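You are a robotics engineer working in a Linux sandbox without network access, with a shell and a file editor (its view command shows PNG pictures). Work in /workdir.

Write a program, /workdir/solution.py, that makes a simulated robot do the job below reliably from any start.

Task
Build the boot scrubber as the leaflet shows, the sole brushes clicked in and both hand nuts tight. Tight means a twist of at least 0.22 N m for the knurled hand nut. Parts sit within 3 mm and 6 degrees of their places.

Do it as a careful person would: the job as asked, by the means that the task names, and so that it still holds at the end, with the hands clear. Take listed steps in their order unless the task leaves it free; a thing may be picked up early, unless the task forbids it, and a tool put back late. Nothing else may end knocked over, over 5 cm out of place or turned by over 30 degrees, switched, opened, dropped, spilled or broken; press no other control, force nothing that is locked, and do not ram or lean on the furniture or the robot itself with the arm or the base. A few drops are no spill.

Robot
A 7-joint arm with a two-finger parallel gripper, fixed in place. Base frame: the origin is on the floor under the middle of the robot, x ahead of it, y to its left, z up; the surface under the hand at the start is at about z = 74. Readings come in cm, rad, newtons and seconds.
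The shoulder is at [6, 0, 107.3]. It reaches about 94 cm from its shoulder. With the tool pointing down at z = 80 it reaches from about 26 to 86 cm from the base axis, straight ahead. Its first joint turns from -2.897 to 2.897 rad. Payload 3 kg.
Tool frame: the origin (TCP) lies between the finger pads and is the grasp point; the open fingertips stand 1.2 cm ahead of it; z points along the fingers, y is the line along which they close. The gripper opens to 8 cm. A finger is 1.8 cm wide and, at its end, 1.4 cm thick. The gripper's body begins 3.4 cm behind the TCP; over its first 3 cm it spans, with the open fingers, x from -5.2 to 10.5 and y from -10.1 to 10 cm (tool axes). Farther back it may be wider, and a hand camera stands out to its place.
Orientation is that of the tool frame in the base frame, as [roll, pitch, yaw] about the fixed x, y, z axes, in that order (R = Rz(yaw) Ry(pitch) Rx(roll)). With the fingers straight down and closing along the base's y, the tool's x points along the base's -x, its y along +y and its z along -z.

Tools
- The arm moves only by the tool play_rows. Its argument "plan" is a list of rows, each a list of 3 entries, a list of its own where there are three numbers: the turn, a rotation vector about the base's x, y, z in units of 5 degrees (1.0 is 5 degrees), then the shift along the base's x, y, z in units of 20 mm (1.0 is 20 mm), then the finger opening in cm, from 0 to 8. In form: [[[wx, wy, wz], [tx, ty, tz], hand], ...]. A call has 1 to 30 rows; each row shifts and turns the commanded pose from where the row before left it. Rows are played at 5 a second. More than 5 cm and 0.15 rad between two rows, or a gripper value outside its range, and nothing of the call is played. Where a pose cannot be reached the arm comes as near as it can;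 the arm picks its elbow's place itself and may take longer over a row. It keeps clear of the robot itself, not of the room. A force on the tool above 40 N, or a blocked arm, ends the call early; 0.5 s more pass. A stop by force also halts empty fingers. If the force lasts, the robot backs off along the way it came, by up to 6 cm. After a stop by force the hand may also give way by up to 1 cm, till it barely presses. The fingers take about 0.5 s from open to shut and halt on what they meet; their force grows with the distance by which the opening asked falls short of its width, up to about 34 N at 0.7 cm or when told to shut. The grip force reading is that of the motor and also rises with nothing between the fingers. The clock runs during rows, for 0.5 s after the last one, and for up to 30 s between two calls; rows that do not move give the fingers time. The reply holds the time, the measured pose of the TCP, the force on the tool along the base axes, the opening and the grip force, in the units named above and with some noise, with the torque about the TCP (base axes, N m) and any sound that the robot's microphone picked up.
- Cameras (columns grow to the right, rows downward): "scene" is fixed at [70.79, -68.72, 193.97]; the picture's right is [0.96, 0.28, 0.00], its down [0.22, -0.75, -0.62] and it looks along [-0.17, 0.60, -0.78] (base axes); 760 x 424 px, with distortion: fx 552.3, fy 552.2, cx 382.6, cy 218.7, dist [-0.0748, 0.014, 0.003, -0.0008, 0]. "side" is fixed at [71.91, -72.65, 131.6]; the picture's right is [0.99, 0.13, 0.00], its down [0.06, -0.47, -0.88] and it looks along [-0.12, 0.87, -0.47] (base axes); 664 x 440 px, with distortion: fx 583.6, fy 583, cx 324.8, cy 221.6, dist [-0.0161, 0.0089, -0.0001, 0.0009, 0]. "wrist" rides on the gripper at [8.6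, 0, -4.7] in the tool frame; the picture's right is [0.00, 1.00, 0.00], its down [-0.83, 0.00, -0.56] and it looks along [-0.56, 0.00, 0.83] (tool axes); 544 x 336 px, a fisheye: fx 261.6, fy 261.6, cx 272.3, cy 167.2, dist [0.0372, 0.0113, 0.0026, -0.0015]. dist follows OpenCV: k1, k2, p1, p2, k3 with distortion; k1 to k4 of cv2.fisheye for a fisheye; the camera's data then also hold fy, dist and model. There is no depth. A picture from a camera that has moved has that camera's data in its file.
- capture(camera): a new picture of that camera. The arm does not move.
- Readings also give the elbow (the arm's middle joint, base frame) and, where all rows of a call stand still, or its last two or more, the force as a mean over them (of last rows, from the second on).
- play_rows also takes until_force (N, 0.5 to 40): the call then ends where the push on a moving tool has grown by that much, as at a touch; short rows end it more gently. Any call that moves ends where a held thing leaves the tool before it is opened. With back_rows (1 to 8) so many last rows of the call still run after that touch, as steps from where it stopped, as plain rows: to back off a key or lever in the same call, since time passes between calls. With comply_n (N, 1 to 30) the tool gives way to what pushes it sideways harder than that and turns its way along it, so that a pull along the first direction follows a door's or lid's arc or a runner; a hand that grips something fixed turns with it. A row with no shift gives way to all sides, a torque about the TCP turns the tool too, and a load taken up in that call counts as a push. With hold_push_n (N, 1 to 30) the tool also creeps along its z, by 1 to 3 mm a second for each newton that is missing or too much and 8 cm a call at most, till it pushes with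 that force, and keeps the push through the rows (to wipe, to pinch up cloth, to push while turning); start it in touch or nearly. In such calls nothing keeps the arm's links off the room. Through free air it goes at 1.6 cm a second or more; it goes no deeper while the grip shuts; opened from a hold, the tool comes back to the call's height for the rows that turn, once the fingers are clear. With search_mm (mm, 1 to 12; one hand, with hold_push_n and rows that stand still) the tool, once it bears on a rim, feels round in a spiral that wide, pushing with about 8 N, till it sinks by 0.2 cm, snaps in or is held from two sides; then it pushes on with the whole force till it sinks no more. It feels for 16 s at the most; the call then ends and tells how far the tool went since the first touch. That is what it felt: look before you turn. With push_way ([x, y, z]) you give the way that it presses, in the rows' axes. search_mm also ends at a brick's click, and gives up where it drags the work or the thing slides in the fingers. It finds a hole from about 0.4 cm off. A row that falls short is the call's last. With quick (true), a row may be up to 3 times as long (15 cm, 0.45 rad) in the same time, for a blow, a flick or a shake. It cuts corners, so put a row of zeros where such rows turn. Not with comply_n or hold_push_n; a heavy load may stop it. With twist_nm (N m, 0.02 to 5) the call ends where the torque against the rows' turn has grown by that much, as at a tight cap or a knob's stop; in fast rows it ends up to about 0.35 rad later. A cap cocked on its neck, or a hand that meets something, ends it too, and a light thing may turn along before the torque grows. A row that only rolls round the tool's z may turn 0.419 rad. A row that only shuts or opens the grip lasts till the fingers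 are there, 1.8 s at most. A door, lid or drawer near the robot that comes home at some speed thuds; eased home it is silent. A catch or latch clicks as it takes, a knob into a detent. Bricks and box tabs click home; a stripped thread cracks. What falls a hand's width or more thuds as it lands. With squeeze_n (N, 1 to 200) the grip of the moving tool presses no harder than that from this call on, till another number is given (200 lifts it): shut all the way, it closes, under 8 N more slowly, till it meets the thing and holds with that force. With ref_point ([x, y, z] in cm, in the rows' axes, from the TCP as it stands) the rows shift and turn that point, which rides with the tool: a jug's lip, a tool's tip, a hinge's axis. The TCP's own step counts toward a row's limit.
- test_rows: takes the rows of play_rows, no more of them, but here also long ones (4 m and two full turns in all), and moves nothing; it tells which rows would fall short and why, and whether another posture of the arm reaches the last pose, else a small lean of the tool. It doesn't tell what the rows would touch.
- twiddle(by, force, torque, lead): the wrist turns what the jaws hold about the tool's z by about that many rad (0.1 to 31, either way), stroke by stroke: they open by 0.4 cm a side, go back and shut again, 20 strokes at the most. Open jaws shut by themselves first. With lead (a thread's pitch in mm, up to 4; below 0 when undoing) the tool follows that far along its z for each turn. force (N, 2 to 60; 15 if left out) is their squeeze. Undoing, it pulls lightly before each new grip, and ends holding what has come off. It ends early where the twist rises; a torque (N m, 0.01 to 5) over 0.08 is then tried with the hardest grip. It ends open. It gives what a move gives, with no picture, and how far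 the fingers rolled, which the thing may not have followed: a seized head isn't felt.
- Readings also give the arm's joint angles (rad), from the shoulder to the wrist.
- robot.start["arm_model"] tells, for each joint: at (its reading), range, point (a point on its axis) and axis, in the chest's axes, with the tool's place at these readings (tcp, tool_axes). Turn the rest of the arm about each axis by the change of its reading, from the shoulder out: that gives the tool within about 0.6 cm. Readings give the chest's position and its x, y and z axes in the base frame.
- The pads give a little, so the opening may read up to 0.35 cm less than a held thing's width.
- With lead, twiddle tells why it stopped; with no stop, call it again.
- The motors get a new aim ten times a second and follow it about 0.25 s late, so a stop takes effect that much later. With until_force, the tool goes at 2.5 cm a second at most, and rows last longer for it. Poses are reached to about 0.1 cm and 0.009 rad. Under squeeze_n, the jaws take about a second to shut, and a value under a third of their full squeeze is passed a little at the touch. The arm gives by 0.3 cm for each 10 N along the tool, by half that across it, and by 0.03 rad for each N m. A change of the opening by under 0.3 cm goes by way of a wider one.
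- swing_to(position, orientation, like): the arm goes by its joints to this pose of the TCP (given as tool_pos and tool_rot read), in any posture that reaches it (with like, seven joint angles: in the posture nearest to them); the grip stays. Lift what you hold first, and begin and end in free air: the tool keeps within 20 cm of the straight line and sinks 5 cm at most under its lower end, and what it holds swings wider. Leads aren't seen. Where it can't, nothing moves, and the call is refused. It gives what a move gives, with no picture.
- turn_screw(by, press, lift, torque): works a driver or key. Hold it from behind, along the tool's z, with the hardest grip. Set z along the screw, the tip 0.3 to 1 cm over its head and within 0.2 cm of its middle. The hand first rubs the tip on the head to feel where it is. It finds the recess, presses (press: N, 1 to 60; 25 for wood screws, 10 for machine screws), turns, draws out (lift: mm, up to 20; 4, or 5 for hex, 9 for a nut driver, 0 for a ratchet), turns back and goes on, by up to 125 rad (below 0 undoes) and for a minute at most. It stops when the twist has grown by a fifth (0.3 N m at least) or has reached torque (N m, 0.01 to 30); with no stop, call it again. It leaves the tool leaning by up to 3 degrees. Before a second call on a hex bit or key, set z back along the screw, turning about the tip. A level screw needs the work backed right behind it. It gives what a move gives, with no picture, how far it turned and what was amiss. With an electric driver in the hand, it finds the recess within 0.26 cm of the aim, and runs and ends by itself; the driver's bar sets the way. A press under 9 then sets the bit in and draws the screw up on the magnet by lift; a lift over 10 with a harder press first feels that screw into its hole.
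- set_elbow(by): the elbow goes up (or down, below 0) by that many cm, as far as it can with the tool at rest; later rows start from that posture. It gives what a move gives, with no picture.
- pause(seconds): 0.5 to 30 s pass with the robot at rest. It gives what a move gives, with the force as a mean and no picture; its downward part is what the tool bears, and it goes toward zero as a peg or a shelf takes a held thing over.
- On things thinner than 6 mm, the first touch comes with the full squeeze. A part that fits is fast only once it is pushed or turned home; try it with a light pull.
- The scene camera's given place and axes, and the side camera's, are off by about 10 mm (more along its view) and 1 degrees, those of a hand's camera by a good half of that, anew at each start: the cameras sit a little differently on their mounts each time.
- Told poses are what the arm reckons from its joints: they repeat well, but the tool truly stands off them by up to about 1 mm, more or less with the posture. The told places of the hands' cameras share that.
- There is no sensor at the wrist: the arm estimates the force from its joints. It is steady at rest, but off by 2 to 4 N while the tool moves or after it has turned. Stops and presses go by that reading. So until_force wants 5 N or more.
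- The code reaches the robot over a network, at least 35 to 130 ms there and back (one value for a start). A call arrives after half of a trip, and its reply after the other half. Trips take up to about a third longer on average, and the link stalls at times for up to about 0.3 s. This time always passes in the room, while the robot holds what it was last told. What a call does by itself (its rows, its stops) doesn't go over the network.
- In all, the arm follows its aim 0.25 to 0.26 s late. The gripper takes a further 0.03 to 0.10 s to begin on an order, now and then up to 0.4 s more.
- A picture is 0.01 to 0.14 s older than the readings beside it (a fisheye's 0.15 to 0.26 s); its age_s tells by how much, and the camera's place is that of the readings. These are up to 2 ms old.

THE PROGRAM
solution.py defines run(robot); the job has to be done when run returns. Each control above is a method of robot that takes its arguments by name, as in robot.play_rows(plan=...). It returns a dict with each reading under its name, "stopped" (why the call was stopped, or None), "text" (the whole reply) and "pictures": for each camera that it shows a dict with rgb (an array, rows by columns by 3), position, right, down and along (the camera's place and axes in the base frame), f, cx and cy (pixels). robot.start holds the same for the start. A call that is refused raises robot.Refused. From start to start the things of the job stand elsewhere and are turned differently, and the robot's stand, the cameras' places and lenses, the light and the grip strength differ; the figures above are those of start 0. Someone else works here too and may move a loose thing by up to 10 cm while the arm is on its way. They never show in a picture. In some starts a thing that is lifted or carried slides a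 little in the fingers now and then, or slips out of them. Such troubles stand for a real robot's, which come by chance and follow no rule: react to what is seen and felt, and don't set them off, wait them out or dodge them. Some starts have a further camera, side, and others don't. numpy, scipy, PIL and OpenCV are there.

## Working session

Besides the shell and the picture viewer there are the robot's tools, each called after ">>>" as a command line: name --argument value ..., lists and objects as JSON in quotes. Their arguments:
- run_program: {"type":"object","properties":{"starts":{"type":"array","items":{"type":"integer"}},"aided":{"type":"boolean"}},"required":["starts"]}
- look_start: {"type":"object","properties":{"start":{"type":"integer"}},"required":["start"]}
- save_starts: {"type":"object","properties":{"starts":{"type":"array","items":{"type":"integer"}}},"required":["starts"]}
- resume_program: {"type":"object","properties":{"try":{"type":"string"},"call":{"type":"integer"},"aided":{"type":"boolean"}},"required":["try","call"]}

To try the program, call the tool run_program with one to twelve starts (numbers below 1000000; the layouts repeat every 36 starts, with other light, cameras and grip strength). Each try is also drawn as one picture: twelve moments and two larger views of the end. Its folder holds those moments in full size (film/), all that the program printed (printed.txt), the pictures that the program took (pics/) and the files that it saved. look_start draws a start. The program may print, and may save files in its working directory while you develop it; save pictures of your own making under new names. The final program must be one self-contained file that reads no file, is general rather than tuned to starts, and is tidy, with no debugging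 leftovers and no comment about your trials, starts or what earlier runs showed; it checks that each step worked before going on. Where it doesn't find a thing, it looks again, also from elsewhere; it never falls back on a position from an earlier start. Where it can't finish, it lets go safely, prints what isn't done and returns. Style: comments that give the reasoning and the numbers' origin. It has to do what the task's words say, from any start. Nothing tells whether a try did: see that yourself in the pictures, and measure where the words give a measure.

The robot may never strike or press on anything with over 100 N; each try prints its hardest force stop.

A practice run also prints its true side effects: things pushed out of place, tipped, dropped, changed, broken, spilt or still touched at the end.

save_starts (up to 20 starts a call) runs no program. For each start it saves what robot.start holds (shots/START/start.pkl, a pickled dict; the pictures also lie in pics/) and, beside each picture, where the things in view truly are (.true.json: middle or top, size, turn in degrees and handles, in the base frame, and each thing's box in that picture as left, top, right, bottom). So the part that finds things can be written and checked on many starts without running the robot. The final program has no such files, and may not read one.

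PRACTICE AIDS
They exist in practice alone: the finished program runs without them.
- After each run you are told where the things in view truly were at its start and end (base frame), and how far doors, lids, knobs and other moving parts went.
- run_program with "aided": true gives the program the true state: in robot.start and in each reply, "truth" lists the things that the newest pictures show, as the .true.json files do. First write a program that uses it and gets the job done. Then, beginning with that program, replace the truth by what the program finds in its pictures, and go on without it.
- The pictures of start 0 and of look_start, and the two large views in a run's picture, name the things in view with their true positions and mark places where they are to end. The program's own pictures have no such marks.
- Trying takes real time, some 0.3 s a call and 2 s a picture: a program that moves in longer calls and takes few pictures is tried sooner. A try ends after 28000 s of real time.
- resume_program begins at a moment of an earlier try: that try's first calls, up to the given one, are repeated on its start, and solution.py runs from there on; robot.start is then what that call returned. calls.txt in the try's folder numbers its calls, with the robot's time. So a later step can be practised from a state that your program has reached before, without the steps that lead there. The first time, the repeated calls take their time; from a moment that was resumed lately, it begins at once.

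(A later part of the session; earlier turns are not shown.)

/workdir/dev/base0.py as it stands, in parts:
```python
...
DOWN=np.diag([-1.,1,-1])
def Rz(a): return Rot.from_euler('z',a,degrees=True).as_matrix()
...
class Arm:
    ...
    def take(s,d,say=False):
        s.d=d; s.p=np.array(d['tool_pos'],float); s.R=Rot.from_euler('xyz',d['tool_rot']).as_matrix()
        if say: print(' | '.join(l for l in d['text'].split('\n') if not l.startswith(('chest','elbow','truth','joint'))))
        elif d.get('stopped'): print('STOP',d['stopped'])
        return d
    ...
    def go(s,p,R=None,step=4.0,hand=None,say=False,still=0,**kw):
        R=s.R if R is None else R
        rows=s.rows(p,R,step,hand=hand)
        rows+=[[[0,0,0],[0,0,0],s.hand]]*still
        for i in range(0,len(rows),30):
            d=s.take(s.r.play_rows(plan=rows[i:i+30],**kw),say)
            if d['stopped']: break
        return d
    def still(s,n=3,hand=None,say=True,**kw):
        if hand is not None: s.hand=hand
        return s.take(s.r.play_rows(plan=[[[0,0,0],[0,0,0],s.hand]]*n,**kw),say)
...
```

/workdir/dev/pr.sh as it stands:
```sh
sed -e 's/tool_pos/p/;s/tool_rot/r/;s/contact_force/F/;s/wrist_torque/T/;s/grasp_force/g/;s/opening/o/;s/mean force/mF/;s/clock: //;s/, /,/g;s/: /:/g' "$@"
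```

View /workdir/view/a.png

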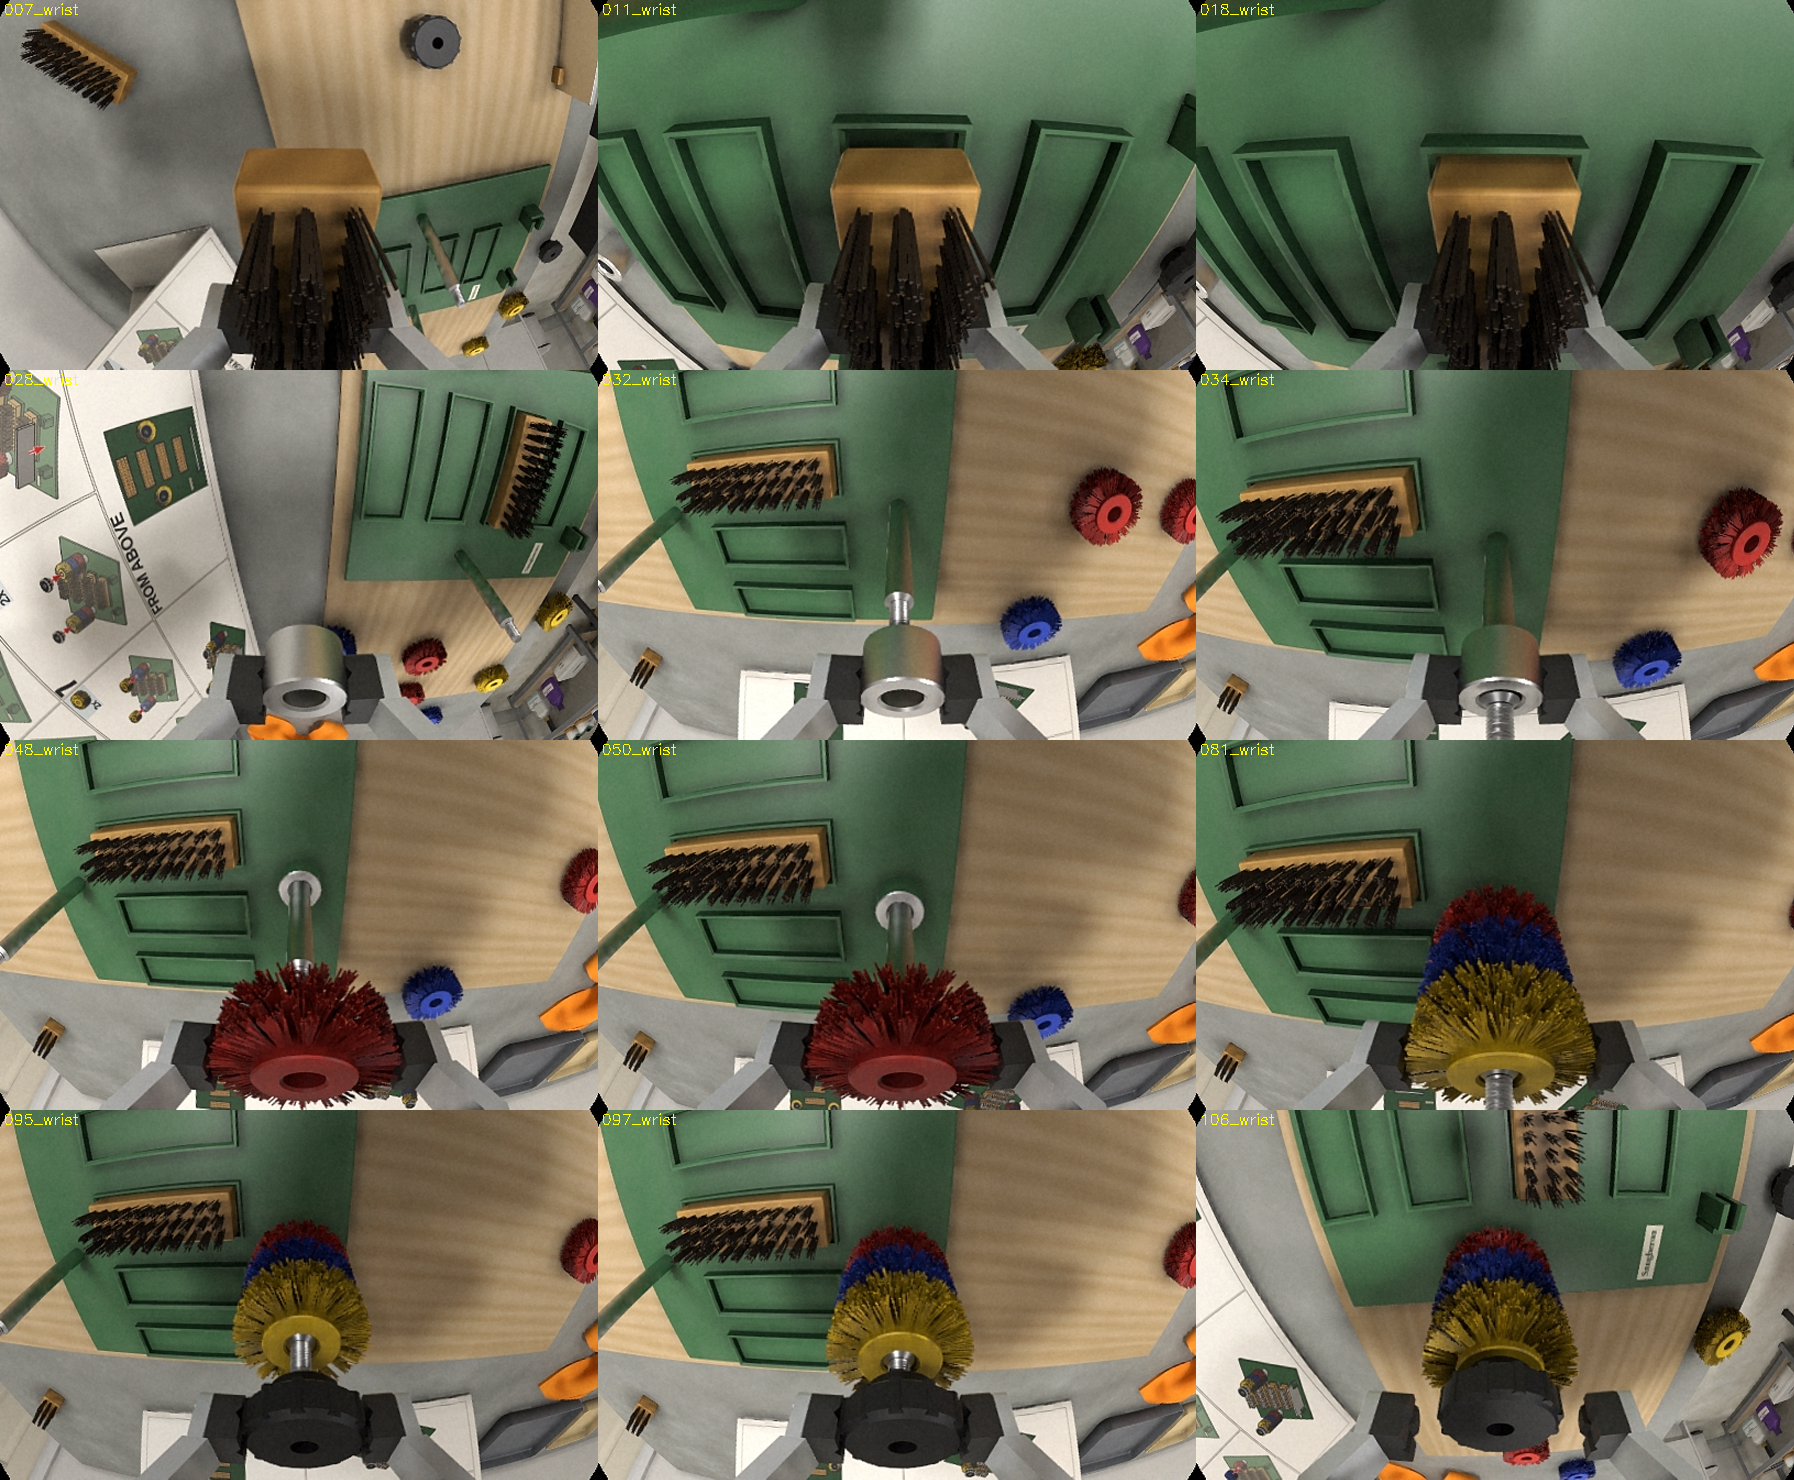

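```bash
cd /workdir; cat dev/base0.py > solution.py; cat >> solution.py <<'E'
def W(x,y,z): return np.array([50.49+y,9.1-x,z])
def run(robot):
    a=Arm.__new__(Arm); a.r=robot; a.hand=0; a.take(robot.pause(seconds=.5),True)
    R=Rz(90)@DOWN
    for z in (78.2,77.9,77.7,77.6,77.5,77.4,77.3,77.2,77.1):
        print('cmd',z); a.go(W(0,-.33,z),R,say=True,still=2)
        if 'snap' in a.d['text']: break
    print('open'); a.still(3,hand=4.2); a.still(3)
    print('shut'); a.still(4,hand=0)
    print('pull')
    for i in range(10):
        a.take(robot.play_rows(plan=[[[0,0,0],[0,0,.05],0]]+[[[0,0,0],[0,0,0],0]]*2),True)
        if 'pop' in a.d['text']: break
    a.go(W(0,-.33,78.8),R,say=True,still=2)
    print('off by 1.5 mm in y')
    a.go(W(0,-.18,78.8),R,still=2)
    a.go(W(0,-.18,76.8),R,step=.2,until_force=15,say=True)
    a.still(3,hand=4.2); a.still(4,hand=0)
    a.go(a.p+[0,0,1.5],R,step=.2,say=True)
    print('off by 2.5 mm in x')
    a.go(W(.25,-.33,78.8),R,still=2)
    a.go(W(.25,-.33,76.8),R,step=.2,until_force=15,say=True)
    a.still(3,hold_push_n=15,search_mm=4)
    a.still(3)
    a.still(3,hand=4.2); a.still(4,hand=0)
    a.go(a.p+[0,0,1.5],R,step=.2,say=True)
    print('centre, hold push')
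    a.go(W(0,-.33,78.8),R,still=2)
    a.still(10,hold_push_n=15)
    a.still(6,hold_push_n=30)
    a.still(3)
    a.go(a.p+[0,0,.0],R,say=True,still=2)
    a.still(3,hand=4.2); a.still(4,hand=0)
    a.go(a.p+[0,0,1.5],R,step=.2,say=True)
E
```

```text
(no output)
```

>>> resume_program --try "006_start15" --call 8

```text
start 15: the program ran to its end; ended at 63 s after 32 calls; force stops 0; side effects: bs sole3 is still touched; picture: runs/007_start15/film.png
truly, at the start (base frame, cm): spacer sleeve middle [42.4, -31.7, 75.0], turned -145.0 degrees; bristle ring middle [51.6, 43.9, 75.8], turned -120.0 degrees; bristle ring middle [64.5, 30.5, 75.8], turned 79.0 degrees; bristle ring middle [36.7, 41.9, 75.8], turned 149.0 degrees; spacer sleeve middle [68.1, 12.0, 75.0], turned 162.0 degrees; bristle ring middle [52.1, 33.4, 75.8], turned 8.0 degrees; bristle ring middle [43.6, 55.1, 75.2], turned -87.0 degrees; bristle ring middle [32.7, 27.2, 75.5], turned -46.0 degrees; mud bar middle [38.0, -18.0, 76.8], turned -90.0 degrees; sole brush middle [79.3, -22.2, 75.9], turned -49.0 degrees; sole brush middle [62.0, -29.5, 76.5], turned -87.0 degrees; sole brush middle [51.2, -32.6, 75.9], turned 173.0 degrees; sole brush middle [63.0, -12.5, 76.5], turned 77.0 degrees; knurled hand nut middle [52.3, -16.8, 75.6], turned -114.0 degrees; knurled hand nut middle [30.6, 13.3, 75.0], turned 36.0 degrees; boot scrubber plate middle [50.5, 9.0, 80.3], turned -90.0 degrees
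truly, at the end (base frame, cm): spacer sleeve middle [42.4, -31.7, 75.0], turned -145.0 degrees; bristle ring middle [51.6, 43.9, 75.8], turned -120.0 degrees; bristle ring middle [64.5, 30.5, 75.8], turned 79.0 degrees; bristle ring middle [36.7, 41.9, 75.8], turned 149.0 degrees; spacer sleeve middle [68.1, 12.0, 75.0], turned 162.0 degrees; bristle ring middle [52.1, 33.4, 75.8], turned 8.0 degrees; bristle ring middle [43.6, 55.1, 75.2], turned -87.0 degrees; bristle ring middle [32.8, 27.2, 75.5], turned -46.0 degrees; mud bar middle [38.0, -18.0, 76.8], turned -90.0 degrees; sole brush middle [79.3, -22.2, 75.9], turned -49.0 degrees; sole brush middle [62.0, -29.5, 76.5], turned -87.0 degrees; sole brush middle [51.2, -32.6, 75.9], turned 173.0 degrees; sole brush middle [50.2, 9.1, 77.6], turned 90.0 degrees; knurled hand nut middle [52.3, -16.8, 75.6], turned -114.0 degrees; knurled hand nut middle [30.6, 13.3, 75.0], turned 36.0 degrees; boot scrubber plate middle [50.5, 9.0, 80.3], turned -90.0 degrees
n row 3: it sank and bears again, or is held from two sides; the commanded pose is now the measured one
clock: 43.8 | tool_pos: [50.21, 8.98, 77.37] | tool_rot: [3.141, 0.003, -1.569] | contact_force: [0.2, 0.1, -0.2] | mean force: [0.09, 0.38, -0.2] | wrist_torque: [-0.05, -0.2, 0.03] | opening: 2.93 | grasp_force: 25.8
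clock: 45.1 | tool_pos: [50.21, 8.98, 77.37] | tool_rot: [3.141, 0.003, -1.569] | contact_force: [0.2, 0.0, -0.5] | mean force: [0.22, 0.05, -0.39] | wrist_torque: [-0.05, -0.19, 0.04] | opening: 4.22 | grasp_force: 0.0
clock: 46.7 | tool_pos: [50.21, 8.98, 77.37] | tool_rot: [3.141, 0.003, -1.569] | contact_force: [-0.3, 0.0, -0.3] | mean force: [-0.11, -0.02, -0.42] | wrist_torque: [-0.06, -0.23, 0.04] | opening: 2.93 | grasp_force: 26.1
clock: 48.9 | tool_pos: [50.24, 8.93, 78.97] | tool_rot: [3.141, 0.003, -1.569] | contact_force: [0.7, 0.5, -0.8] | wrist_torque: [-0.05, -0.11, 0.02] | opening: 2.93 | grasp_force: 25.9 | heard: pop
centre, hold push
clock: 52.6 | tool_pos: [50.23, 9.05, 77.35] | tool_rot: [-3.14, -0.002, -1.571] | contact_force: [-4.7, -1.5, 12.7] | mean force: [-2.95, -1.64, 9.93] | wrist_torque: [0.01, -0.05, 0.26] | opening: 2.93 | grasp_force: 26.1
clock: 54.4 | tool_pos: [50.24, 9.06, 77.35] | tool_rot: [-3.14, 0.0, -1.571] | contact_force: [-9.5, -2.8, 28.4] | mean force: [-9.53, -2.81, 28.11] | wrist_torque: [-0.02, 0.07, 0.24] | opening: 2.93 | grasp_force: 26.1
clock: 55.6 | tool_pos: [50.24, 9.06, 77.35] | tool_rot: [-3.14, 0.0, -1.571] | contact_force: [-9.4, -2.8, 28.5] | mean force: [-9.46, -2.71, 28.49] | wrist_torque: [-0.02, 0.09, 0.24] | opening: 2.93 | grasp_force: 25.8
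clock: 56.8 | tool_pos: [50.24, 9.06, 77.35] | tool_rot: [-3.14, 0.0, -1.571] | contact_force: [-9.3, -2.5, 28.5] | mean force: [-9.3, -2.63, 28.43] | wrist_torque: [-0.03, 0.08, 0.25] | opening: 2.93 | grasp_force: 26.0
clock: 59.5 | tool_pos: [50.29, 9.04, 77.44] | tool_rot: [-3.14, -0.004, -1.571] | contact_force: [0.7, 1.0, -0.3] | mean force: [0.7, 1.1, -0.38] | wrist_torque: [-0.05, -0.1, 0.09] | opening: 4.22 | grasp_force: 0.1
clock: 61.1 | tool_pos: [50.29, 9.04, 77.45] | tool_rot: [-3.14, -0.004, -1.571] | contact_force: [0.6, 0.9, -0.2] | mean force: [0.6, 1.01, -0.37] | wrist_torque: [-0.04, -0.12, 0.09] | opening: 2.93 | grasp_force: 25.8
clock: 63.2 | tool_pos: [50.18, 9.06, 77.63] | tool_rot: [3.141, 0.002, -1.573] | contact_force: [3.9, -2.4, -3.0] | wrist_torque: [0.04, -0.28, 0.09] | opening: 2.93 | grasp_force: 25.8
```

```bash
cd /workdir; sh dev/pr.sh $(ls -d runs/* | tail -1)/printed.txt | cut -c1-330
```

```text
13.7 | p:[50.19,9.05,78.81] | r:[3.138,0.0,-1.567] | F:[-3.6,2.8,6.3] | mF:[-3.62,2.71,6.27] | T:[-0.09,-0.63,0.44] | o:2.93 | g:25.8
cmd 78.2
14.8 | p:[50.13,9.11,78.16] | r:[3.138,0.0,-1.567] | F:[-4.5,2.7,6.2] | mF:[-4.42,2.59,6.07] | T:[0.02,-0.75,0.45] | o:2.93 | g:26.3
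cmd 77.9
16.0 | p:[50.12,9.11,77.93] | r:[-3.138,0.004,-1.576] | F:[-3.8,3.1,5.9] | mF:[-3.92,3.14,5.95] | T:[-0.03,-0.67,0.51] | o:2.93 | g:26.4
cmd 77.7
17.2 | p:[50.26,9.08,77.74] | r:[3.138,0.0,-1.567] | F:[-4.5,3.4,7.1] | mF:[-5.03,3.59,7.08] | T:[-0.08,-0.74,0.31] | o:2.93 | g:26.2
cmd 77.6
18.3 | p:[50.18,9.07,77.59] | r:[-3.133,-0.004,-1.571] | F:[-1.7,3.2,6.2] | mF:[-1.82,3.39,6.56] | T:[-0.04,-0.69,0.25] | o:2.93 | g:25.9
cmd 77.5
19.5 | p:[50.19,9.11,77.54] | r:[3.142,0.0,-1.573] | F:[-1.1,3.6,8.1] | mF:[-1.41,3.14,7.77] | T:[-0.06,-0.8,0.32] | o:2.93 | g:25.9
cmd 77.4
20.7 | p:[50.2,9.1,77.41] | r:[3.14,0.0,-1.573] | F:[-0.1,1.5,8.4] | mF:[0.41,1.28,8.66] | T:[-0.1,-0.78,0.38] | o:2.93 | g:25.3 | heard:snap
open
22.5 | p:[50.2,9.1,77.41] | r:[3.14,0.0,-1.573] | F:[-4.0,3.4,7.0] | mF:[-3.83,3.35,6.72] | T:[-0.11,-0.8,0.41] | o:4.22 | g:0.1
23.6 | p:[50.2,9.1,77.42] | r:[3.14,0.0,-1.573] | F:[-3.9,3.5,6.8] | mF:[-3.9,3.58,6.8] | T:[-0.1,-0.78,0.41] | o:4.22 | g:0.0
shut
25.2 | p:[50.2,9.1,77.41] | r:[3.14,0.0,-1.573] | F:[-4.0,3.2,6.8] | mF:[-3.92,3.33,6.78] | T:[-0.08,-0.77,0.43] | o:2.93 | g:25.5
pull
26.4 | p:[50.15,9.11,77.42] | r:[-3.14,0.0,-1.573] | F:[-1.4,2.6,6.5] | mF:[-1.34,2.56,6.59] | T:[-0.06,-0.82,0.43] | o:2.93 | g:25.8 | heard:pop
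27.6 | p:[50.06,9.15,78.79] | r:[3.135,0.002,-1.565] | F:[-4.7,3.7,5.5] | mF:[-4.54,3.87,5.72] | T:[-0.18,-0.76,0.23] | o:2.93 | g:26.1
off by 1.5 mm in y
31.6 | p:[50.2,9.11,77.44] | r:[-3.142,0.005,-1.567] | F:[0.2,0.3,-1.2] | T:[0.16,0.11,0.31] | o:2.93 | g:26.4 | heard:snap | stopped in row 10:the force on the tool changed by as much as was asked; the commanded pose now lies on the row's line,as far along as the tool got
33.0 | p:[50.25,9.03,77.44] | r:[-3.142,0.005,-1.567] | F:[0.7,0.1,-0.1] | mF:[0.59,0.02,-0.21] | T:[0.05,0.18,0.23] | o:4.22 | g:0.1
34.5 | p:[50.24,9.05,77.43] | r:[3.14,0.005,-1.571] | F:[-2.5,-1.2,0.7] | mF:[-1.5,-0.87,0.53] | T:[0.12,0.17,0.23] | o:2.93 | g:25.9 | heard:pop
36.7 | p:[50.22,9.07,78.87] | r:[-3.138,-0.003,-1.569] | F:[0.0,-0.9,-1.4] | T:[0.12,0.11,0.02] | o:2.93 | g:25.8
off by 2.5 mm in x
40.8 | p:[50.2,8.96,77.49] | r:[-3.138,0.009,-1.569] | F:[0.1,3.4,0.8] | T:[-0.02,0.01,0.02] | o:2.93 | g:26.0 | stopped in row 11:the force on the tool changed by as much as was asked; the commanded pose now lies on the row's line,as far along as the tool got
42.6 | p:[50.21,8.98,77.37] | r:[3.141,0.003,-1.569] | F:[-0.1,0.7,0.2] | mF:[-1.81,1.86,9.78] | T:[-0.11,-0.15,0.04] | o:2.93 | g:25.9 | the tool went since the first touch:[0.02,0.02,-0.08] | heard:snap | stopped in row 3:it sank and bears again,or is held from two sides; the commanded pose is now the measured one
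43.8 | p:[50.21,8.98,77.37] | r:[3.141,0.003,-1.569] | F:[0.2,0.1,-0.2] | mF:[0.09,0.38,-0.2] | T:[-0.05,-0.2,0.03] | o:2.93 | g:25.8
45.1 | p:[50.21,8.98,77.37] | r:[3.141,0.003,-1.569] | F:[0.2,0.0,-0.5] | mF:[0.22,0.05,-0.39] | T:[-0.05,-0.19,0.04] | o:4.22 | g:0.0
46.7 | p:[50.21,8.98,77.37] | r:[3.141,0.003,-1.569] | F:[-0.3,0.0,-0.3] | mF:[-0.11,-0.02,-0.42] | T:[-0.06,-0.23,0.04] | o:2.93 | g:26.1
48.9 | p:[50.24,8.93,78.97] | r:[3.141,0.003,-1.569] | F:[0.7,0.5,-0.8] | T:[-0.05,-0.11,0.02] | o:2.93 | g:25.9 | heard:pop
centre,hold push
52.6 | p:[50.23,9.05,77.35] | r:[-3.14,-0.002,-1.571] | F:[-4.7,-1.5,12.7] | mF:[-2.95,-1.64,9.93] | T:[0.01,-0.05,0.26] | o:2.93 | g:26.1
54.4 | p:[50.24,9.06,77.35] | r:[-3.14,0.0,-1.571] | F:[-9.5,-2.8,28.4] | mF:[-9.53,-2.81,28.11] | T:[-0.02,0.07,0.24] | o:2.93 | g:26.1
55.6 | p:[50.24,9.06,77.35] | r:[-3.14,0.0,-1.571] | F:[-9.4,-2.8,28.5] | mF:[-9.46,-2.71,28.49] | T:[-0.02,0.09,0.24] | o:2.93 | g:25.8
56.8 | p:[50.24,9.06,77.35] | r:[-3.14,0.0,-1.571] | F:[-9.3,-2.5,28.5] | mF:[-9.3,-2.63,28.43] | T:[-0.03,0.08,0.25] | o:2.93 | g:26.0
59.5 | p:[50.29,9.04,77.44] | r:[-3.14,-0.004,-1.571] | F:[0.7,1.0,-0.3] | mF:[0.7,1.1,-0.38] | T:[-0.05,-0.1,0.09] | o:4.22 | g:0.1
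61.1 | p:[50.29,9.04,77.45] | r:[-3.14,-0.004,-1.571] | F:[0.6,0.9,-0.2] | mF:[0.6,1.01,-0.37] | T:[-0.04,-0.12,0.09] | o:2.93 | g:25.8
63.2 | p:[50.18,9.06,77.63] | r:[3.141,0.002,-1.573] | F:[3.9,-2.4,-3.0] | T:[0.04,-0.28,0.09] | o:2.93 | g:25.8
```

```bash
cd /workdir; cat dev/base0.py > solution.py; cat >> solution.py <<'E'
def W(x,y,z): return np.array([50.53+y,9.07-x,z])
def run(robot):
    a=Arm.__new__(Arm); a.r=robot; a.hand=0; a.take(robot.pause(seconds=.5),True)
    R=Rz(90)@DOWN
    def dz(z,n=1,still=1,**kw): return a.take(robot.play_rows(plan=[[[0,0,0],[0,0,z/2/n],a.hand]]*n+[[[0,0,0],[0,0,0],a.hand]]*still,**kw),True)
    a.go(W(0,-.33,77.65),R,say=True,still=2,step=.3)
    print('open'); a.still(3,hand=4.2)
    a.go(W(0,-.33,81.2),R); a.still(3,hand=1.0)
    a.go(W(0,-.33,80.6),R,still=2,say=True); robot.capture(camera='wrist')
    for i in range(14):
        dz(-.1)
        if a.d['contact_force'][2]>30: break
    robot.capture(camera='wrist')
    dz(1.5,5)
    for k in range(3):
        print('regrip, pop')
        a.still(3,hand=4.2,say=False); a.go(W(0,-.33,77.6),R,step=1,still=2); a.still(4,hand=0,squeeze_n=8 if k==0 else 200)
        for i in range(8):
            if 'pop' in dz(.1)['text']: break
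        a.still(3,hand=4.2)
        a.go(W(0,-.33,81.2),R); a.still(3,hand=1.0,say=False)
        print('press top')
        dz(-1.6,8,0,until_force=15)
        dz(1.5,3)
E
```

```text
(no output)
```

>>> resume_program --try "006_start15" --call 8

```text
start 15: the program ran to its end; ended at 83 s after 57 calls; force stops 0; side effects: none; picture: runs/008_start15/film.png
truly, at the start (base frame, cm): spacer sleeve middle [42.4, -31.7, 75.0], turned -145.0 degrees; bristle ring middle [51.6, 43.9, 75.8], turned -120.0 degrees; bristle ring middle [64.5, 30.5, 75.8], turned 79.0 degrees; bristle ring middle [36.7, 41.9, 75.8], turned 149.0 degrees; spacer sleeve middle [68.1, 12.0, 75.0], turned 162.0 degrees; bristle ring middle [52.1, 33.4, 75.8], turned 8.0 degrees; bristle ring middle [43.6, 55.1, 75.2], turned -87.0 degrees; bristle ring middle [32.7, 27.2, 75.5], turned -46.0 degrees; mud bar middle [38.0, -18.0, 76.8], turned -90.0 degrees; sole brush middle [79.3, -22.2, 75.9], turned -49.0 degrees; sole brush middle [62.0, -29.5, 76.5], turned -87.0 degrees; sole brush middle [51.2, -32.6, 75.9], turned 173.0 degrees; sole brush middle [63.0, -12.5, 76.5], turned 77.0 degrees; knurled hand nut middle [52.3, -16.8, 75.6], turned -114.0 degrees; knurled hand nut middle [30.6, 13.3, 75.0], turned 36.0 degrees; boot scrubber plate middle [50.5, 9.0, 80.3], turned -90.0 degrees
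truly, at the end (base frame, cm): spacer sleeve middle [42.4, -31.7, 75.0], turned -145.0 degrees; bristle ring middle [51.6, 43.9, 75.8], turned -120.0 degrees; bristle ring middle [64.5, 30.5, 75.8], turned 79.0 degrees; bristle ring middle [36.7, 41.9, 75.8], turned 149.0 degrees; spacer sleeve middle [68.1, 12.0, 75.0], turned 162.0 degrees; bristle ring middle [52.1, 33.4, 75.8], turned 8.0 degrees; bristle ring middle [43.6, 55.1, 75.2], turned -87.0 degrees; bristle ring middle [32.7, 27.2, 75.5], turned -46.0 degrees; mud bar middle [38.0, -18.0, 76.8], turned -90.0 degrees; sole brush middle [79.3, -22.2, 75.9], turned -49.0 degrees; sole brush middle [62.0, -29.5, 76.5], turned -87.0 degrees; sole brush middle [51.2, -32.6, 75.9], turned 173.0 degrees; sole brush middle [50.2, 9.0, 77.3], turned 90.0 degrees; knurled hand nut middle [52.3, -16.8, 75.6], turned -113.0 degrees; knurled hand nut middle [30.6, 13.3, 75.0], turned 36.0 degrees; boot scrubber plate middle [50.5, 9.0, 80.3], turned -90.0 degrees
9.07, 78.28] | tool_rot: [3.138, -0.002, -1.569] | contact_force: [0.0, 0.9, 0.3] | wrist_torque: [0.13, -0.05, -0.17] | opening: 2.93 | grasp_force: 26.4
clock: 62.4 | tool_pos: [50.21, 9.09, 78.36] | tool_rot: [3.138, -0.002, -1.569] | contact_force: [0.8, 1.1, -0.4] | wrist_torque: [0.07, 0.0, -0.17] | opening: 2.93 | grasp_force: 26.1
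clock: 63.7 | tool_pos: [50.21, 9.09, 78.36] | tool_rot: [3.138, -0.002, -1.569] | contact_force: [0.7, 1.1, 0.0] | mean force: [0.78, 1.16, -0.11] | wrist_torque: [0.05, -0.01, -0.17] | opening: 4.22 | grasp_force: 0.0
press top
clock: 67.7 | tool_pos: [50.19, 9.05, 80.45] | tool_rot: [-3.136, 0.003, -1.569] | contact_force: [-0.4, 0.6, 0.2] | wrist_torque: [-0.04, -0.04, 0.14] | opening: 1.03 | grasp_force: 0.0 | heard: snap | stopped in row 6: the force on the tool changed by as much as was asked; the commanded pose now lies on the row's line, as far along as the tool got
clock: 69.0 | tool_pos: [50.15, 9.03, 81.97] | tool_rot: [-3.136, 0.003, -1.569] | contact_force: [-1.1, 1.1, -0.1] | wrist_torque: [-0.15, -0.18, 0.0] | opening: 1.03 | grasp_force: 0.0
regrip, pop
clock: 74.0 | tool_pos: [50.21, 9.08, 77.56] | tool_rot: [3.135, 0.005, -1.569] | contact_force: [-0.3, 0.5, -0.6] | mean force: [-0.06, 0.83, -0.24] | wrist_torque: [-0.13, -0.01, -0.02] | opening: 2.93 | grasp_force: 26.3
clock: 74.9 | tool_pos: [50.21, 9.08, 77.56] | tool_rot: [3.135, 0.005, -1.569] | contact_force: [0.3, 0.6, -3.0] | wrist_torque: [-0.16, -0.03, 0.0] | opening: 2.93 | grasp_force: 26.0
clock: 75.9 | tool_pos: [50.22, 9.09, 77.8] | tool_rot: [3.135, 0.004, -1.567] | contact_force: [-0.2, 0.9, -1.1] | wrist_torque: [-0.19, -0.06, -0.08] | opening: 2.93 | grasp_force: 26.0 | heard: pop
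clock: 77.3 | tool_pos: [50.22, 9.08, 77.79] | tool_rot: [3.135, 0.004, -1.567] | contact_force: [-0.5, 0.8, -0.7] | mean force: [-0.47, 0.83, -0.79] | wrist_torque: [-0.14, -0.09, -0.07] | opening: 4.22 | grasp_force: 0.1
press top
clock: 81.6 | tool_pos: [50.21, 9.09, 80.44] | tool_rot: [-3.136, 0.0, -1.578] | contact_force: [-2.0, -0.8, 3.2] | wrist_torque: [-0.03, 0.02, 0.04] | opening: 1.03 | grasp_force: 0.8 | heard: snap | stopped in row 8: the force on the tool changed by as much as was asked; the commanded pose now lies on the row's line, as far along as the tool got
clock: 83.0 | tool_pos: [50.18, 9.1, 81.89] | tool_rot: [-3.136, 0.0, -1.576] | contact_force: [-1.4, 0.3, 0.3] | wrist_torque: [-0.08, -0.12, 0.04] | opening: 1.03 | grasp_force: 0.1
```

```bash
cd /workdir; sed -i 's/"\$@"/-e "s,the force on the tool changed by as much as was asked,UF,;s,; the commanded pose now lies on the row.s line.as far along as the tool got, online,;s,; the commanded pose is now the measured one, =meas," "$@"/' dev/pr.sh; sh dev/pr.sh $(ls -d runs/* | tail -1)/printed.txt | sed 's/| mF:[^|]*//'| cut -c1-230
```

```text
13.7 | p:[50.19,9.05,78.81] | r:[3.138,0.0,-1.567] | F:[-3.6,2.8,6.3] | T:[-0.09,-0.63,0.44] | o:2.93 | g:25.8
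15.4 | p:[50.2,9.06,77.64] | r:[3.138,0.0,-1.567] | F:[-3.3,4.8,6.6] | T:[-0.08,-0.66,0.42] | o:2.93 | g:26.3
open
16.8 | p:[50.21,9.06,77.64] | r:[3.138,0.0,-1.567] | F:[-3.7,3.7,7.2] | T:[-0.11,-0.64,0.4] | o:4.22 | g:0.0
18.9 | p:[50.21,9.08,81.24] | r:[-3.14,0.002,-1.576] | F:[-3.7,2.9,6.6] | T:[-0.16,-0.84,0.25] | o:1.03 | g:0.0
20.1 | p:[50.18,9.07,80.6] | r:[-3.14,0.002,-1.567] | F:[-3.6,2.9,6.7] | T:[-0.14,-0.83,0.42] | o:1.03 | g:0.0
21.2 | p:[50.2,9.06,80.49] | r:[-3.14,0.002,-1.567] | F:[-4.0,3.1,6.0] | T:[-0.16,-0.86,0.42] | o:1.03 | g:0.0 | heard:snap
22.1 | p:[50.2,9.05,80.44] | r:[-3.14,0.002,-1.567] | F:[-3.7,3.4,8.0] | T:[-0.2,-0.82,0.43] | o:1.03 | g:0.0
23.1 | p:[50.2,9.06,80.44] | r:[-3.14,0.002,-1.567] | F:[-5.1,3.4,12.0] | T:[-0.23,-0.78,0.42] | o:1.03 | g:0.4
24.1 | p:[50.2,9.06,80.44] | r:[-3.14,0.002,-1.567] | F:[-5.9,3.0,14.9] | T:[-0.21,-0.75,0.44] | o:1.03 | g:0.6
25.1 | p:[50.21,9.05,80.44] | r:[-3.14,0.002,-1.569] | F:[-6.6,2.5,17.2] | T:[-0.19,-0.71,0.44] | o:1.03 | g:0.1
26.0 | p:[50.22,9.05,80.44] | r:[-3.14,0.002,-1.569] | F:[-7.4,2.6,19.8] | T:[-0.24,-0.7,0.41] | o:1.03 | g:0.0
27.0 | p:[50.23,9.05,80.44] | r:[-3.14,0.002,-1.569] | F:[-8.3,2.5,22.2] | T:[-0.23,-0.69,0.38] | o:1.03 | g:0.0
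28.0 | p:[50.24,9.05,80.44] | r:[-3.14,0.002,-1.569] | F:[-9.1,2.0,24.9] | T:[-0.2,-0.7,0.36] | o:1.03 | g:0.3
28.9 | p:[50.24,9.06,80.44] | r:[-3.14,0.002,-1.569] | F:[-7.6,3.1,26.4] | T:[-0.21,-0.68,0.37] | o:1.03 | g:0.2
29.9 | p:[50.25,9.06,80.44] | r:[-3.14,0.002,-1.569] | F:[-8.2,3.1,29.2] | T:[-0.23,-0.64,0.38] | o:1.03 | g:0.6
30.9 | p:[50.27,9.07,80.45] | r:[-3.14,0.002,-1.569] | F:[-9.0,2.9,31.8] | T:[-0.23,-0.62,0.39] | o:1.03 | g:0.6
32.8 | p:[50.17,9.03,80.94] | r:[-3.14,0.002,-1.567] | F:[-3.7,3.8,6.9] | T:[-0.09,-0.72,0.34] | o:1.03 | g:0.0
regrip,pop
38.1 | p:[50.25,9.09,77.61] | r:[-3.14,0.002,-1.567] | F:[-3.8,3.1,6.6] | T:[-0.12,-0.7,0.4] | o:2.98 | g:6.9
39.0 | p:[50.25,9.09,77.61] | r:[-3.14,0.002,-1.567] | F:[-3.3,3.5,3.3] | T:[-0.15,-0.73,0.37] | o:2.98 | g:5.9
40.0 | p:[50.24,9.08,77.64] | r:[-3.14,0.002,-1.567] | F:[-3.3,3.0,1.5] | T:[-0.14,-0.68,0.36] | o:2.98 | g:6.2
41.0 | p:[50.24,9.11,77.95] | r:[-3.14,0.002,-1.567] | F:[-3.5,3.4,6.1] | T:[-0.18,-0.63,0.37] | o:2.98 | g:6.3 | heard:pop
42.4 | p:[50.25,9.11,77.95] | r:[-3.14,0.002,-1.567] | F:[-3.7,3.5,6.8] | T:[-0.22,-0.67,0.36] | o:4.15 | g:0.1
press top
48.3 | p:[50.16,9.06,80.46] | r:[3.136,-0.002,-1.576] | F:[-0.4,-1.3,2.2] | T:[-0.14,-0.01,0.03] | o:0.94 | g:0.0 | heard:snap | stopped in row 6:UF online
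49.7 | p:[50.19,9.04,81.94] | r:[3.136,-0.002,-1.576] | F:[-0.2,1.8,-0.2] | T:[-0.17,-0.04,-0.05] | o:0.94 | g:0.1
regrip,pop
54.6 | p:[50.17,9.06,77.61] | r:[3.14,-0.002,-1.571] | F:[2.6,0.5,1.0] | T:[0.03,0.0,-0.02] | o:2.93 | g:26.1 | heard:pop
55.6 | p:[50.2,9.09,77.72] | r:[3.14,-0.002,-1.571] | F:[1.3,1.2,1.7] | T:[0.1,0.05,-0.09] | o:2.93 | g:26.1
56.5 | p:[50.19,9.07,77.77] | r:[3.138,-0.002,-1.569] | F:[1.2,1.4,0.2] | T:[0.02,0.04,-0.08] | o:2.93 | g:25.8
57.5 | p:[50.18,9.07,77.88] | r:[3.138,-0.002,-1.569] | F:[1.1,1.6,0.1] | T:[0.02,0.06,-0.13] | o:2.93 | g:26.0
58.5 | p:[50.17,9.08,77.96] | r:[3.138,-0.002,-1.569] | F:[1.4,1.6,0.3] | T:[-0.03,0.13,-0.12] | o:2.93 | g:26.5
59.5 | p:[50.18,9.07,78.08] | r:[3.138,-0.002,-1.569] | F:[1.0,1.1,0.5] | T:[0.03,0.1,-0.12] | o:2.93 | g:26.3
60.4 | p:[50.19,9.06,78.21] | r:[3.138,-0.002,-1.569] | F:[0.5,1.0,0.2] | T:[0.1,0.01,-0.14] | o:2.93 | g:25.8
61.4 | p:[50.19,9.07,78.28] | r:[3.138,-0.002,-1.569] | F:[0.0,0.9,0.3] | T:[0.13,-0.05,-0.17] | o:2.93 | g:26.4
62.4 | p:[50.21,9.09,78.36] | r:[3.138,-0.002,-1.569] | F:[0.8,1.1,-0.4] | T:[0.07,0.0,-0.17] | o:2.93 | g:26.1
63.7 | p:[50.21,9.09,78.36] | r:[3.138,-0.002,-1.569] | F:[0.7,1.1,0.0] | T:[0.05,-0.01,-0.17] | o:4.22 | g:0.0
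press top
67.7 | p:[50.19,9.05,80.45] | r:[-3.136,0.003,-1.569] | F:[-0.4,0.6,0.2] | T:[-0.04,-0.04,0.14] | o:1.03 | g:0.0 | heard:snap | stopped in row 6:UF online
69.0 | p:[50.15,9.03,81.97] | r:[-3.136,0.003,-1.569] | F:[-1.1,1.1,-0.1] | T:[-0.15,-0.18,0.0] | o:1.03 | g:0.0
regrip,pop
74.0 | p:[50.21,9.08,77.56] | r:[3.135,0.005,-1.569] | F:[-0.3,0.5,-0.6] | T:[-0.13,-0.01,-0.02] | o:2.93 | g:26.3
74.9 | p:[50.21,9.08,77.56] | r:[3.135,0.005,-1.569] | F:[0.3,0.6,-3.0] | T:[-0.16,-0.03,0.0] | o:2.93 | g:26.0
75.9 | p:[50.22,9.09,77.8] | r:[3.135,0.004,-1.567] | F:[-0.2,0.9,-1.1] | T:[-0.19,-0.06,-0.08] | o:2.93 | g:26.0 | heard:pop
77.3 | p:[50.22,9.08,77.79] | r:[3.135,0.004,-1.567] | F:[-0.5,0.8,-0.7] | T:[-0.14,-0.09,-0.07] | o:4.22 | g:0.1
press top
81.6 | p:[50.21,9.09,80.44] | r:[-3.136,0.0,-1.578] | F:[-2.0,-0.8,3.2] | T:[-0.03,0.02,0.04] | o:1.03 | g:0.8 | heard:snap | stopped in row 8:UF online
83.0 | p:[50.18,9.1,81.89] | r:[-3.136,0.0,-1.576] | F:[-1.4,0.3,0.3] | T:[-0.08,-0.12,0.04] | o:1.03 | g:0.1
```

```bash
cd /workdir; cat dev/base0.py > solution.py; cat >> solution.py <<'E'
def run(robot):
    a=Arm.__new__(Arm); a.r=robot; a.hand=0; a.take(robot.pause(seconds=.5),True)
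    K="joints allow a turn about the tool's z of"
    def roll(by,dz=0,step=.41,say=True,**kw):
        n=int(np.ceil(abs(by)/step))
        d=a.take(robot.play_rows(plan=[[[0,0,-np.degrees(by)/5/n],[0,0,dz/2/n],a.hand]]*n,**kw),say)
        if say: print('     q',d['joint angles'],d.get(K))
        return d
    for k in range(12):
        a.still(1,hand=5,say=False)
        q=a.d['joint angles'][6]
        roll(-3.4-q,say=k<2)
        a.still(1,hand=0,say=k<2)
        d=roll(5.2,-5.2/6.283*.125,twist_nm=.15)
        if d['stopped'] and k>5: break
    robot.capture(camera='wrist')
    print('free roll')
    a.still(2,hand=5); q=a.d['joint angles'][6]; roll(-2.5-q); roll(.6,step=.1); a.still(3); a.still(3,hand=0)
    for k in range(16):
        d=roll(.05,say=False); d=a.take(d,True)
    a.still(2,hand=5)
E
```

```text
(no output)
```

>>> resume_program --try "006_start15" --call 79

```text
start 15: the program ran to its end; ended at 196 s after 56 calls; force stops 0; side effects: none; picture: runs/009_start15/film.png
truly, at the start (base frame, cm): spacer sleeve middle [42.4, -31.7, 75.0], turned -145.0 degrees; bristle ring middle [51.6, 43.9, 75.8], turned -120.0 degrees; bristle ring middle [64.5, 30.5, 75.8], turned 79.0 degrees; bristle ring middle [36.7, 41.9, 75.8], turned 149.0 degrees; spacer sleeve middle [68.1, 12.0, 75.0], turned 162.0 degrees; bristle ring middle [52.1, 33.4, 75.8], turned 8.0 degrees; bristle ring middle [43.6, 55.1, 75.2], turned -87.0 degrees; bristle ring middle [32.7, 27.2, 75.5], turned -46.0 degrees; mud bar middle [38.0, -18.0, 76.8], turned -90.0 degrees; sole brush middle [79.3, -22.2, 75.9], turned -49.0 degrees; sole brush middle [62.0, -29.5, 76.5], turned -87.0 degrees; sole brush middle [51.2, -32.6, 75.9], turned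 173.0 degrees; sole brush middle [63.0, -12.5, 76.5], turned 77.0 degrees; knurled hand nut middle [52.3, -16.8, 75.6], turned -114.0 degrees; knurled hand nut middle [30.6, 13.3, 75.0], turned 36.0 degrees; boot scrubber plate middle [50.5, 9.0, 80.3], turned -90.0 degrees
truly, at the end (base frame, cm): spacer sleeve middle [42.4, -31.7, 75.0], turned -145.0 degrees; bristle ring middle [51.6, 43.9, 75.8], turned -120.0 degrees; bristle ring middle [53.0, 17.9, 81.0], turned 79.0 degrees; bristle ring middle [52.9, 17.9, 83.4], turned 148.0 degrees; spacer sleeve middle [53.0, 17.9, 76.4], turned 72.0 degrees; bristle ring middle [53.0, 17.9, 78.6], turned 6.0 degrees; bristle ring middle [43.6, 55.1, 75.2], turned -87.0 degrees; bristle ring middle [32.7, 27.2, 75.5], turned -46.0 degrees; mud bar middle [38.0, -18.0, 76.8], turned -90.0 degrees; sole brush middle [79.3, -22.2, 75.9], turned -49.0 degrees; sole brush middle [62.0, -29.5, 76.5], turned -87.0 degrees; sole brush middle [51.2, -32.6, 75.9], turned 173.0 degrees; sole brush middle [50.2, 9.1, 77.3], turned 90.0 degrees; knurled hand nut middle [53.0, 17.9, 85.6], turned -99.0 degrees; knurled hand nut middle [30.6, 13.3, 75.0], turned 36.0 degrees; boot scrubber plate middle [50.5, 9.1, 80.3], turned -90.0 degrees
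 opening: 3.72 | grasp_force: 25.8
clock: 186.2 | tool_pos: [53.02, 17.84, 86.71] | tool_rot: [-3.138, 0.0, -1.1] | contact_force: [0.2, -0.6, -1.1] | wrist_torque: [0.12, 0.06, 0.2] | opening: 3.72 | grasp_force: 26.0
clock: 186.9 | tool_pos: [53.02, 17.84, 86.71] | tool_rot: [-3.138, 0.0, -1.155] | contact_force: [0.1, -0.1, -0.3] | wrist_torque: [0.08, 0.0, 0.22] | opening: 3.72 | grasp_force: 26.3
clock: 187.7 | tool_pos: [53.02, 17.84, 86.71] | tool_rot: [-3.138, 0.0, -1.203] | contact_force: [0.1, -0.7, -0.6] | wrist_torque: [0.09, -0.04, 0.13] | opening: 3.72 | grasp_force: 25.9
clock: 188.5 | tool_pos: [53.02, 17.84, 86.71] | tool_rot: [-3.138, 0.0, -1.257] | contact_force: [0.0, -0.1, -0.6] | wrist_torque: [0.05, 0.06, 0.19] | opening: 3.72 | grasp_force: 25.9
clock: 189.2 | tool_pos: [53.02, 17.84, 86.71] | tool_rot: [-3.138, 0.0, -1.302] | contact_force: [-0.9, -0.4, -0.8] | wrist_torque: [0.13, -0.02, 0.05] | opening: 3.72 | grasp_force: 26.3
clock: 190.0 | tool_pos: [53.01, 17.84, 86.71] | tool_rot: [-3.138, 0.0, -1.353] | contact_force: [-1.2, 0.1, -0.5] | wrist_torque: [-0.01, 0.0, 0.12] | opening: 3.72 | grasp_force: 26.5
clock: 190.8 | tool_pos: [53.01, 17.84, 86.71] | tool_rot: [-3.138, -0.001, -1.402] | contact_force: [-0.6, -0.8, -0.9] | wrist_torque: [0.05, -0.02, 0.14] | opening: 3.72 | grasp_force: 26.0
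clock: 191.6 | tool_pos: [53.01, 17.84, 86.71] | tool_rot: [-3.138, 0.0, -1.45] | contact_force: [-0.5, -1.0, -0.6] | wrist_torque: [0.0, -0.01, 0.13] | opening: 3.72 | grasp_force: 25.8
clock: 192.3 | tool_pos: [53.01, 17.84, 86.7] | tool_rot: [-3.138, 0.0, -1.499] | contact_force: [0.1, 0.2, -0.8] | wrist_torque: [-0.14, 0.03, 0.11] | opening: 3.72 | grasp_force: 26.0
clock: 193.1 | tool_pos: [53.01, 17.84, 86.7] | tool_rot: [-3.138, 0.0, -1.553] | contact_force: [0.6, -0.4, -1.0] | wrist_torque: [-0.08, -0.01, 0.08] | opening: 3.72 | grasp_force: 26.4
clock: 194.1 | tool_pos: [53.01, 17.84, 86.7] | tool_rot: [-3.138, 0.0, -1.604] | contact_force: [1.8, -1.2, -1.9] | wrist_torque: [-0.09, 0.12, 0.16] | opening: 3.72 | grasp_force: 25.7
clock: 194.8 | tool_pos: [53.0, 17.84, 86.7] | tool_rot: [-3.138, 0.0, -1.646] | contact_force: [1.9, -1.7, -2.2] | wrist_torque: [0.03, 0.03, 0.13] | opening: 3.72 | grasp_force: 25.7
clock: 196.0 | tool_pos: [53.0, 17.84, 86.7] | tool_rot: [-3.138, 0.0, -1.656] | contact_force: [1.7, -1.4, -2.5] | mean force: [1.94, -1.54, -2.32] | wrist_torque: [0.03, -0.03, 0.1] | opening: 5.02 | grasp_force: 0.1
```

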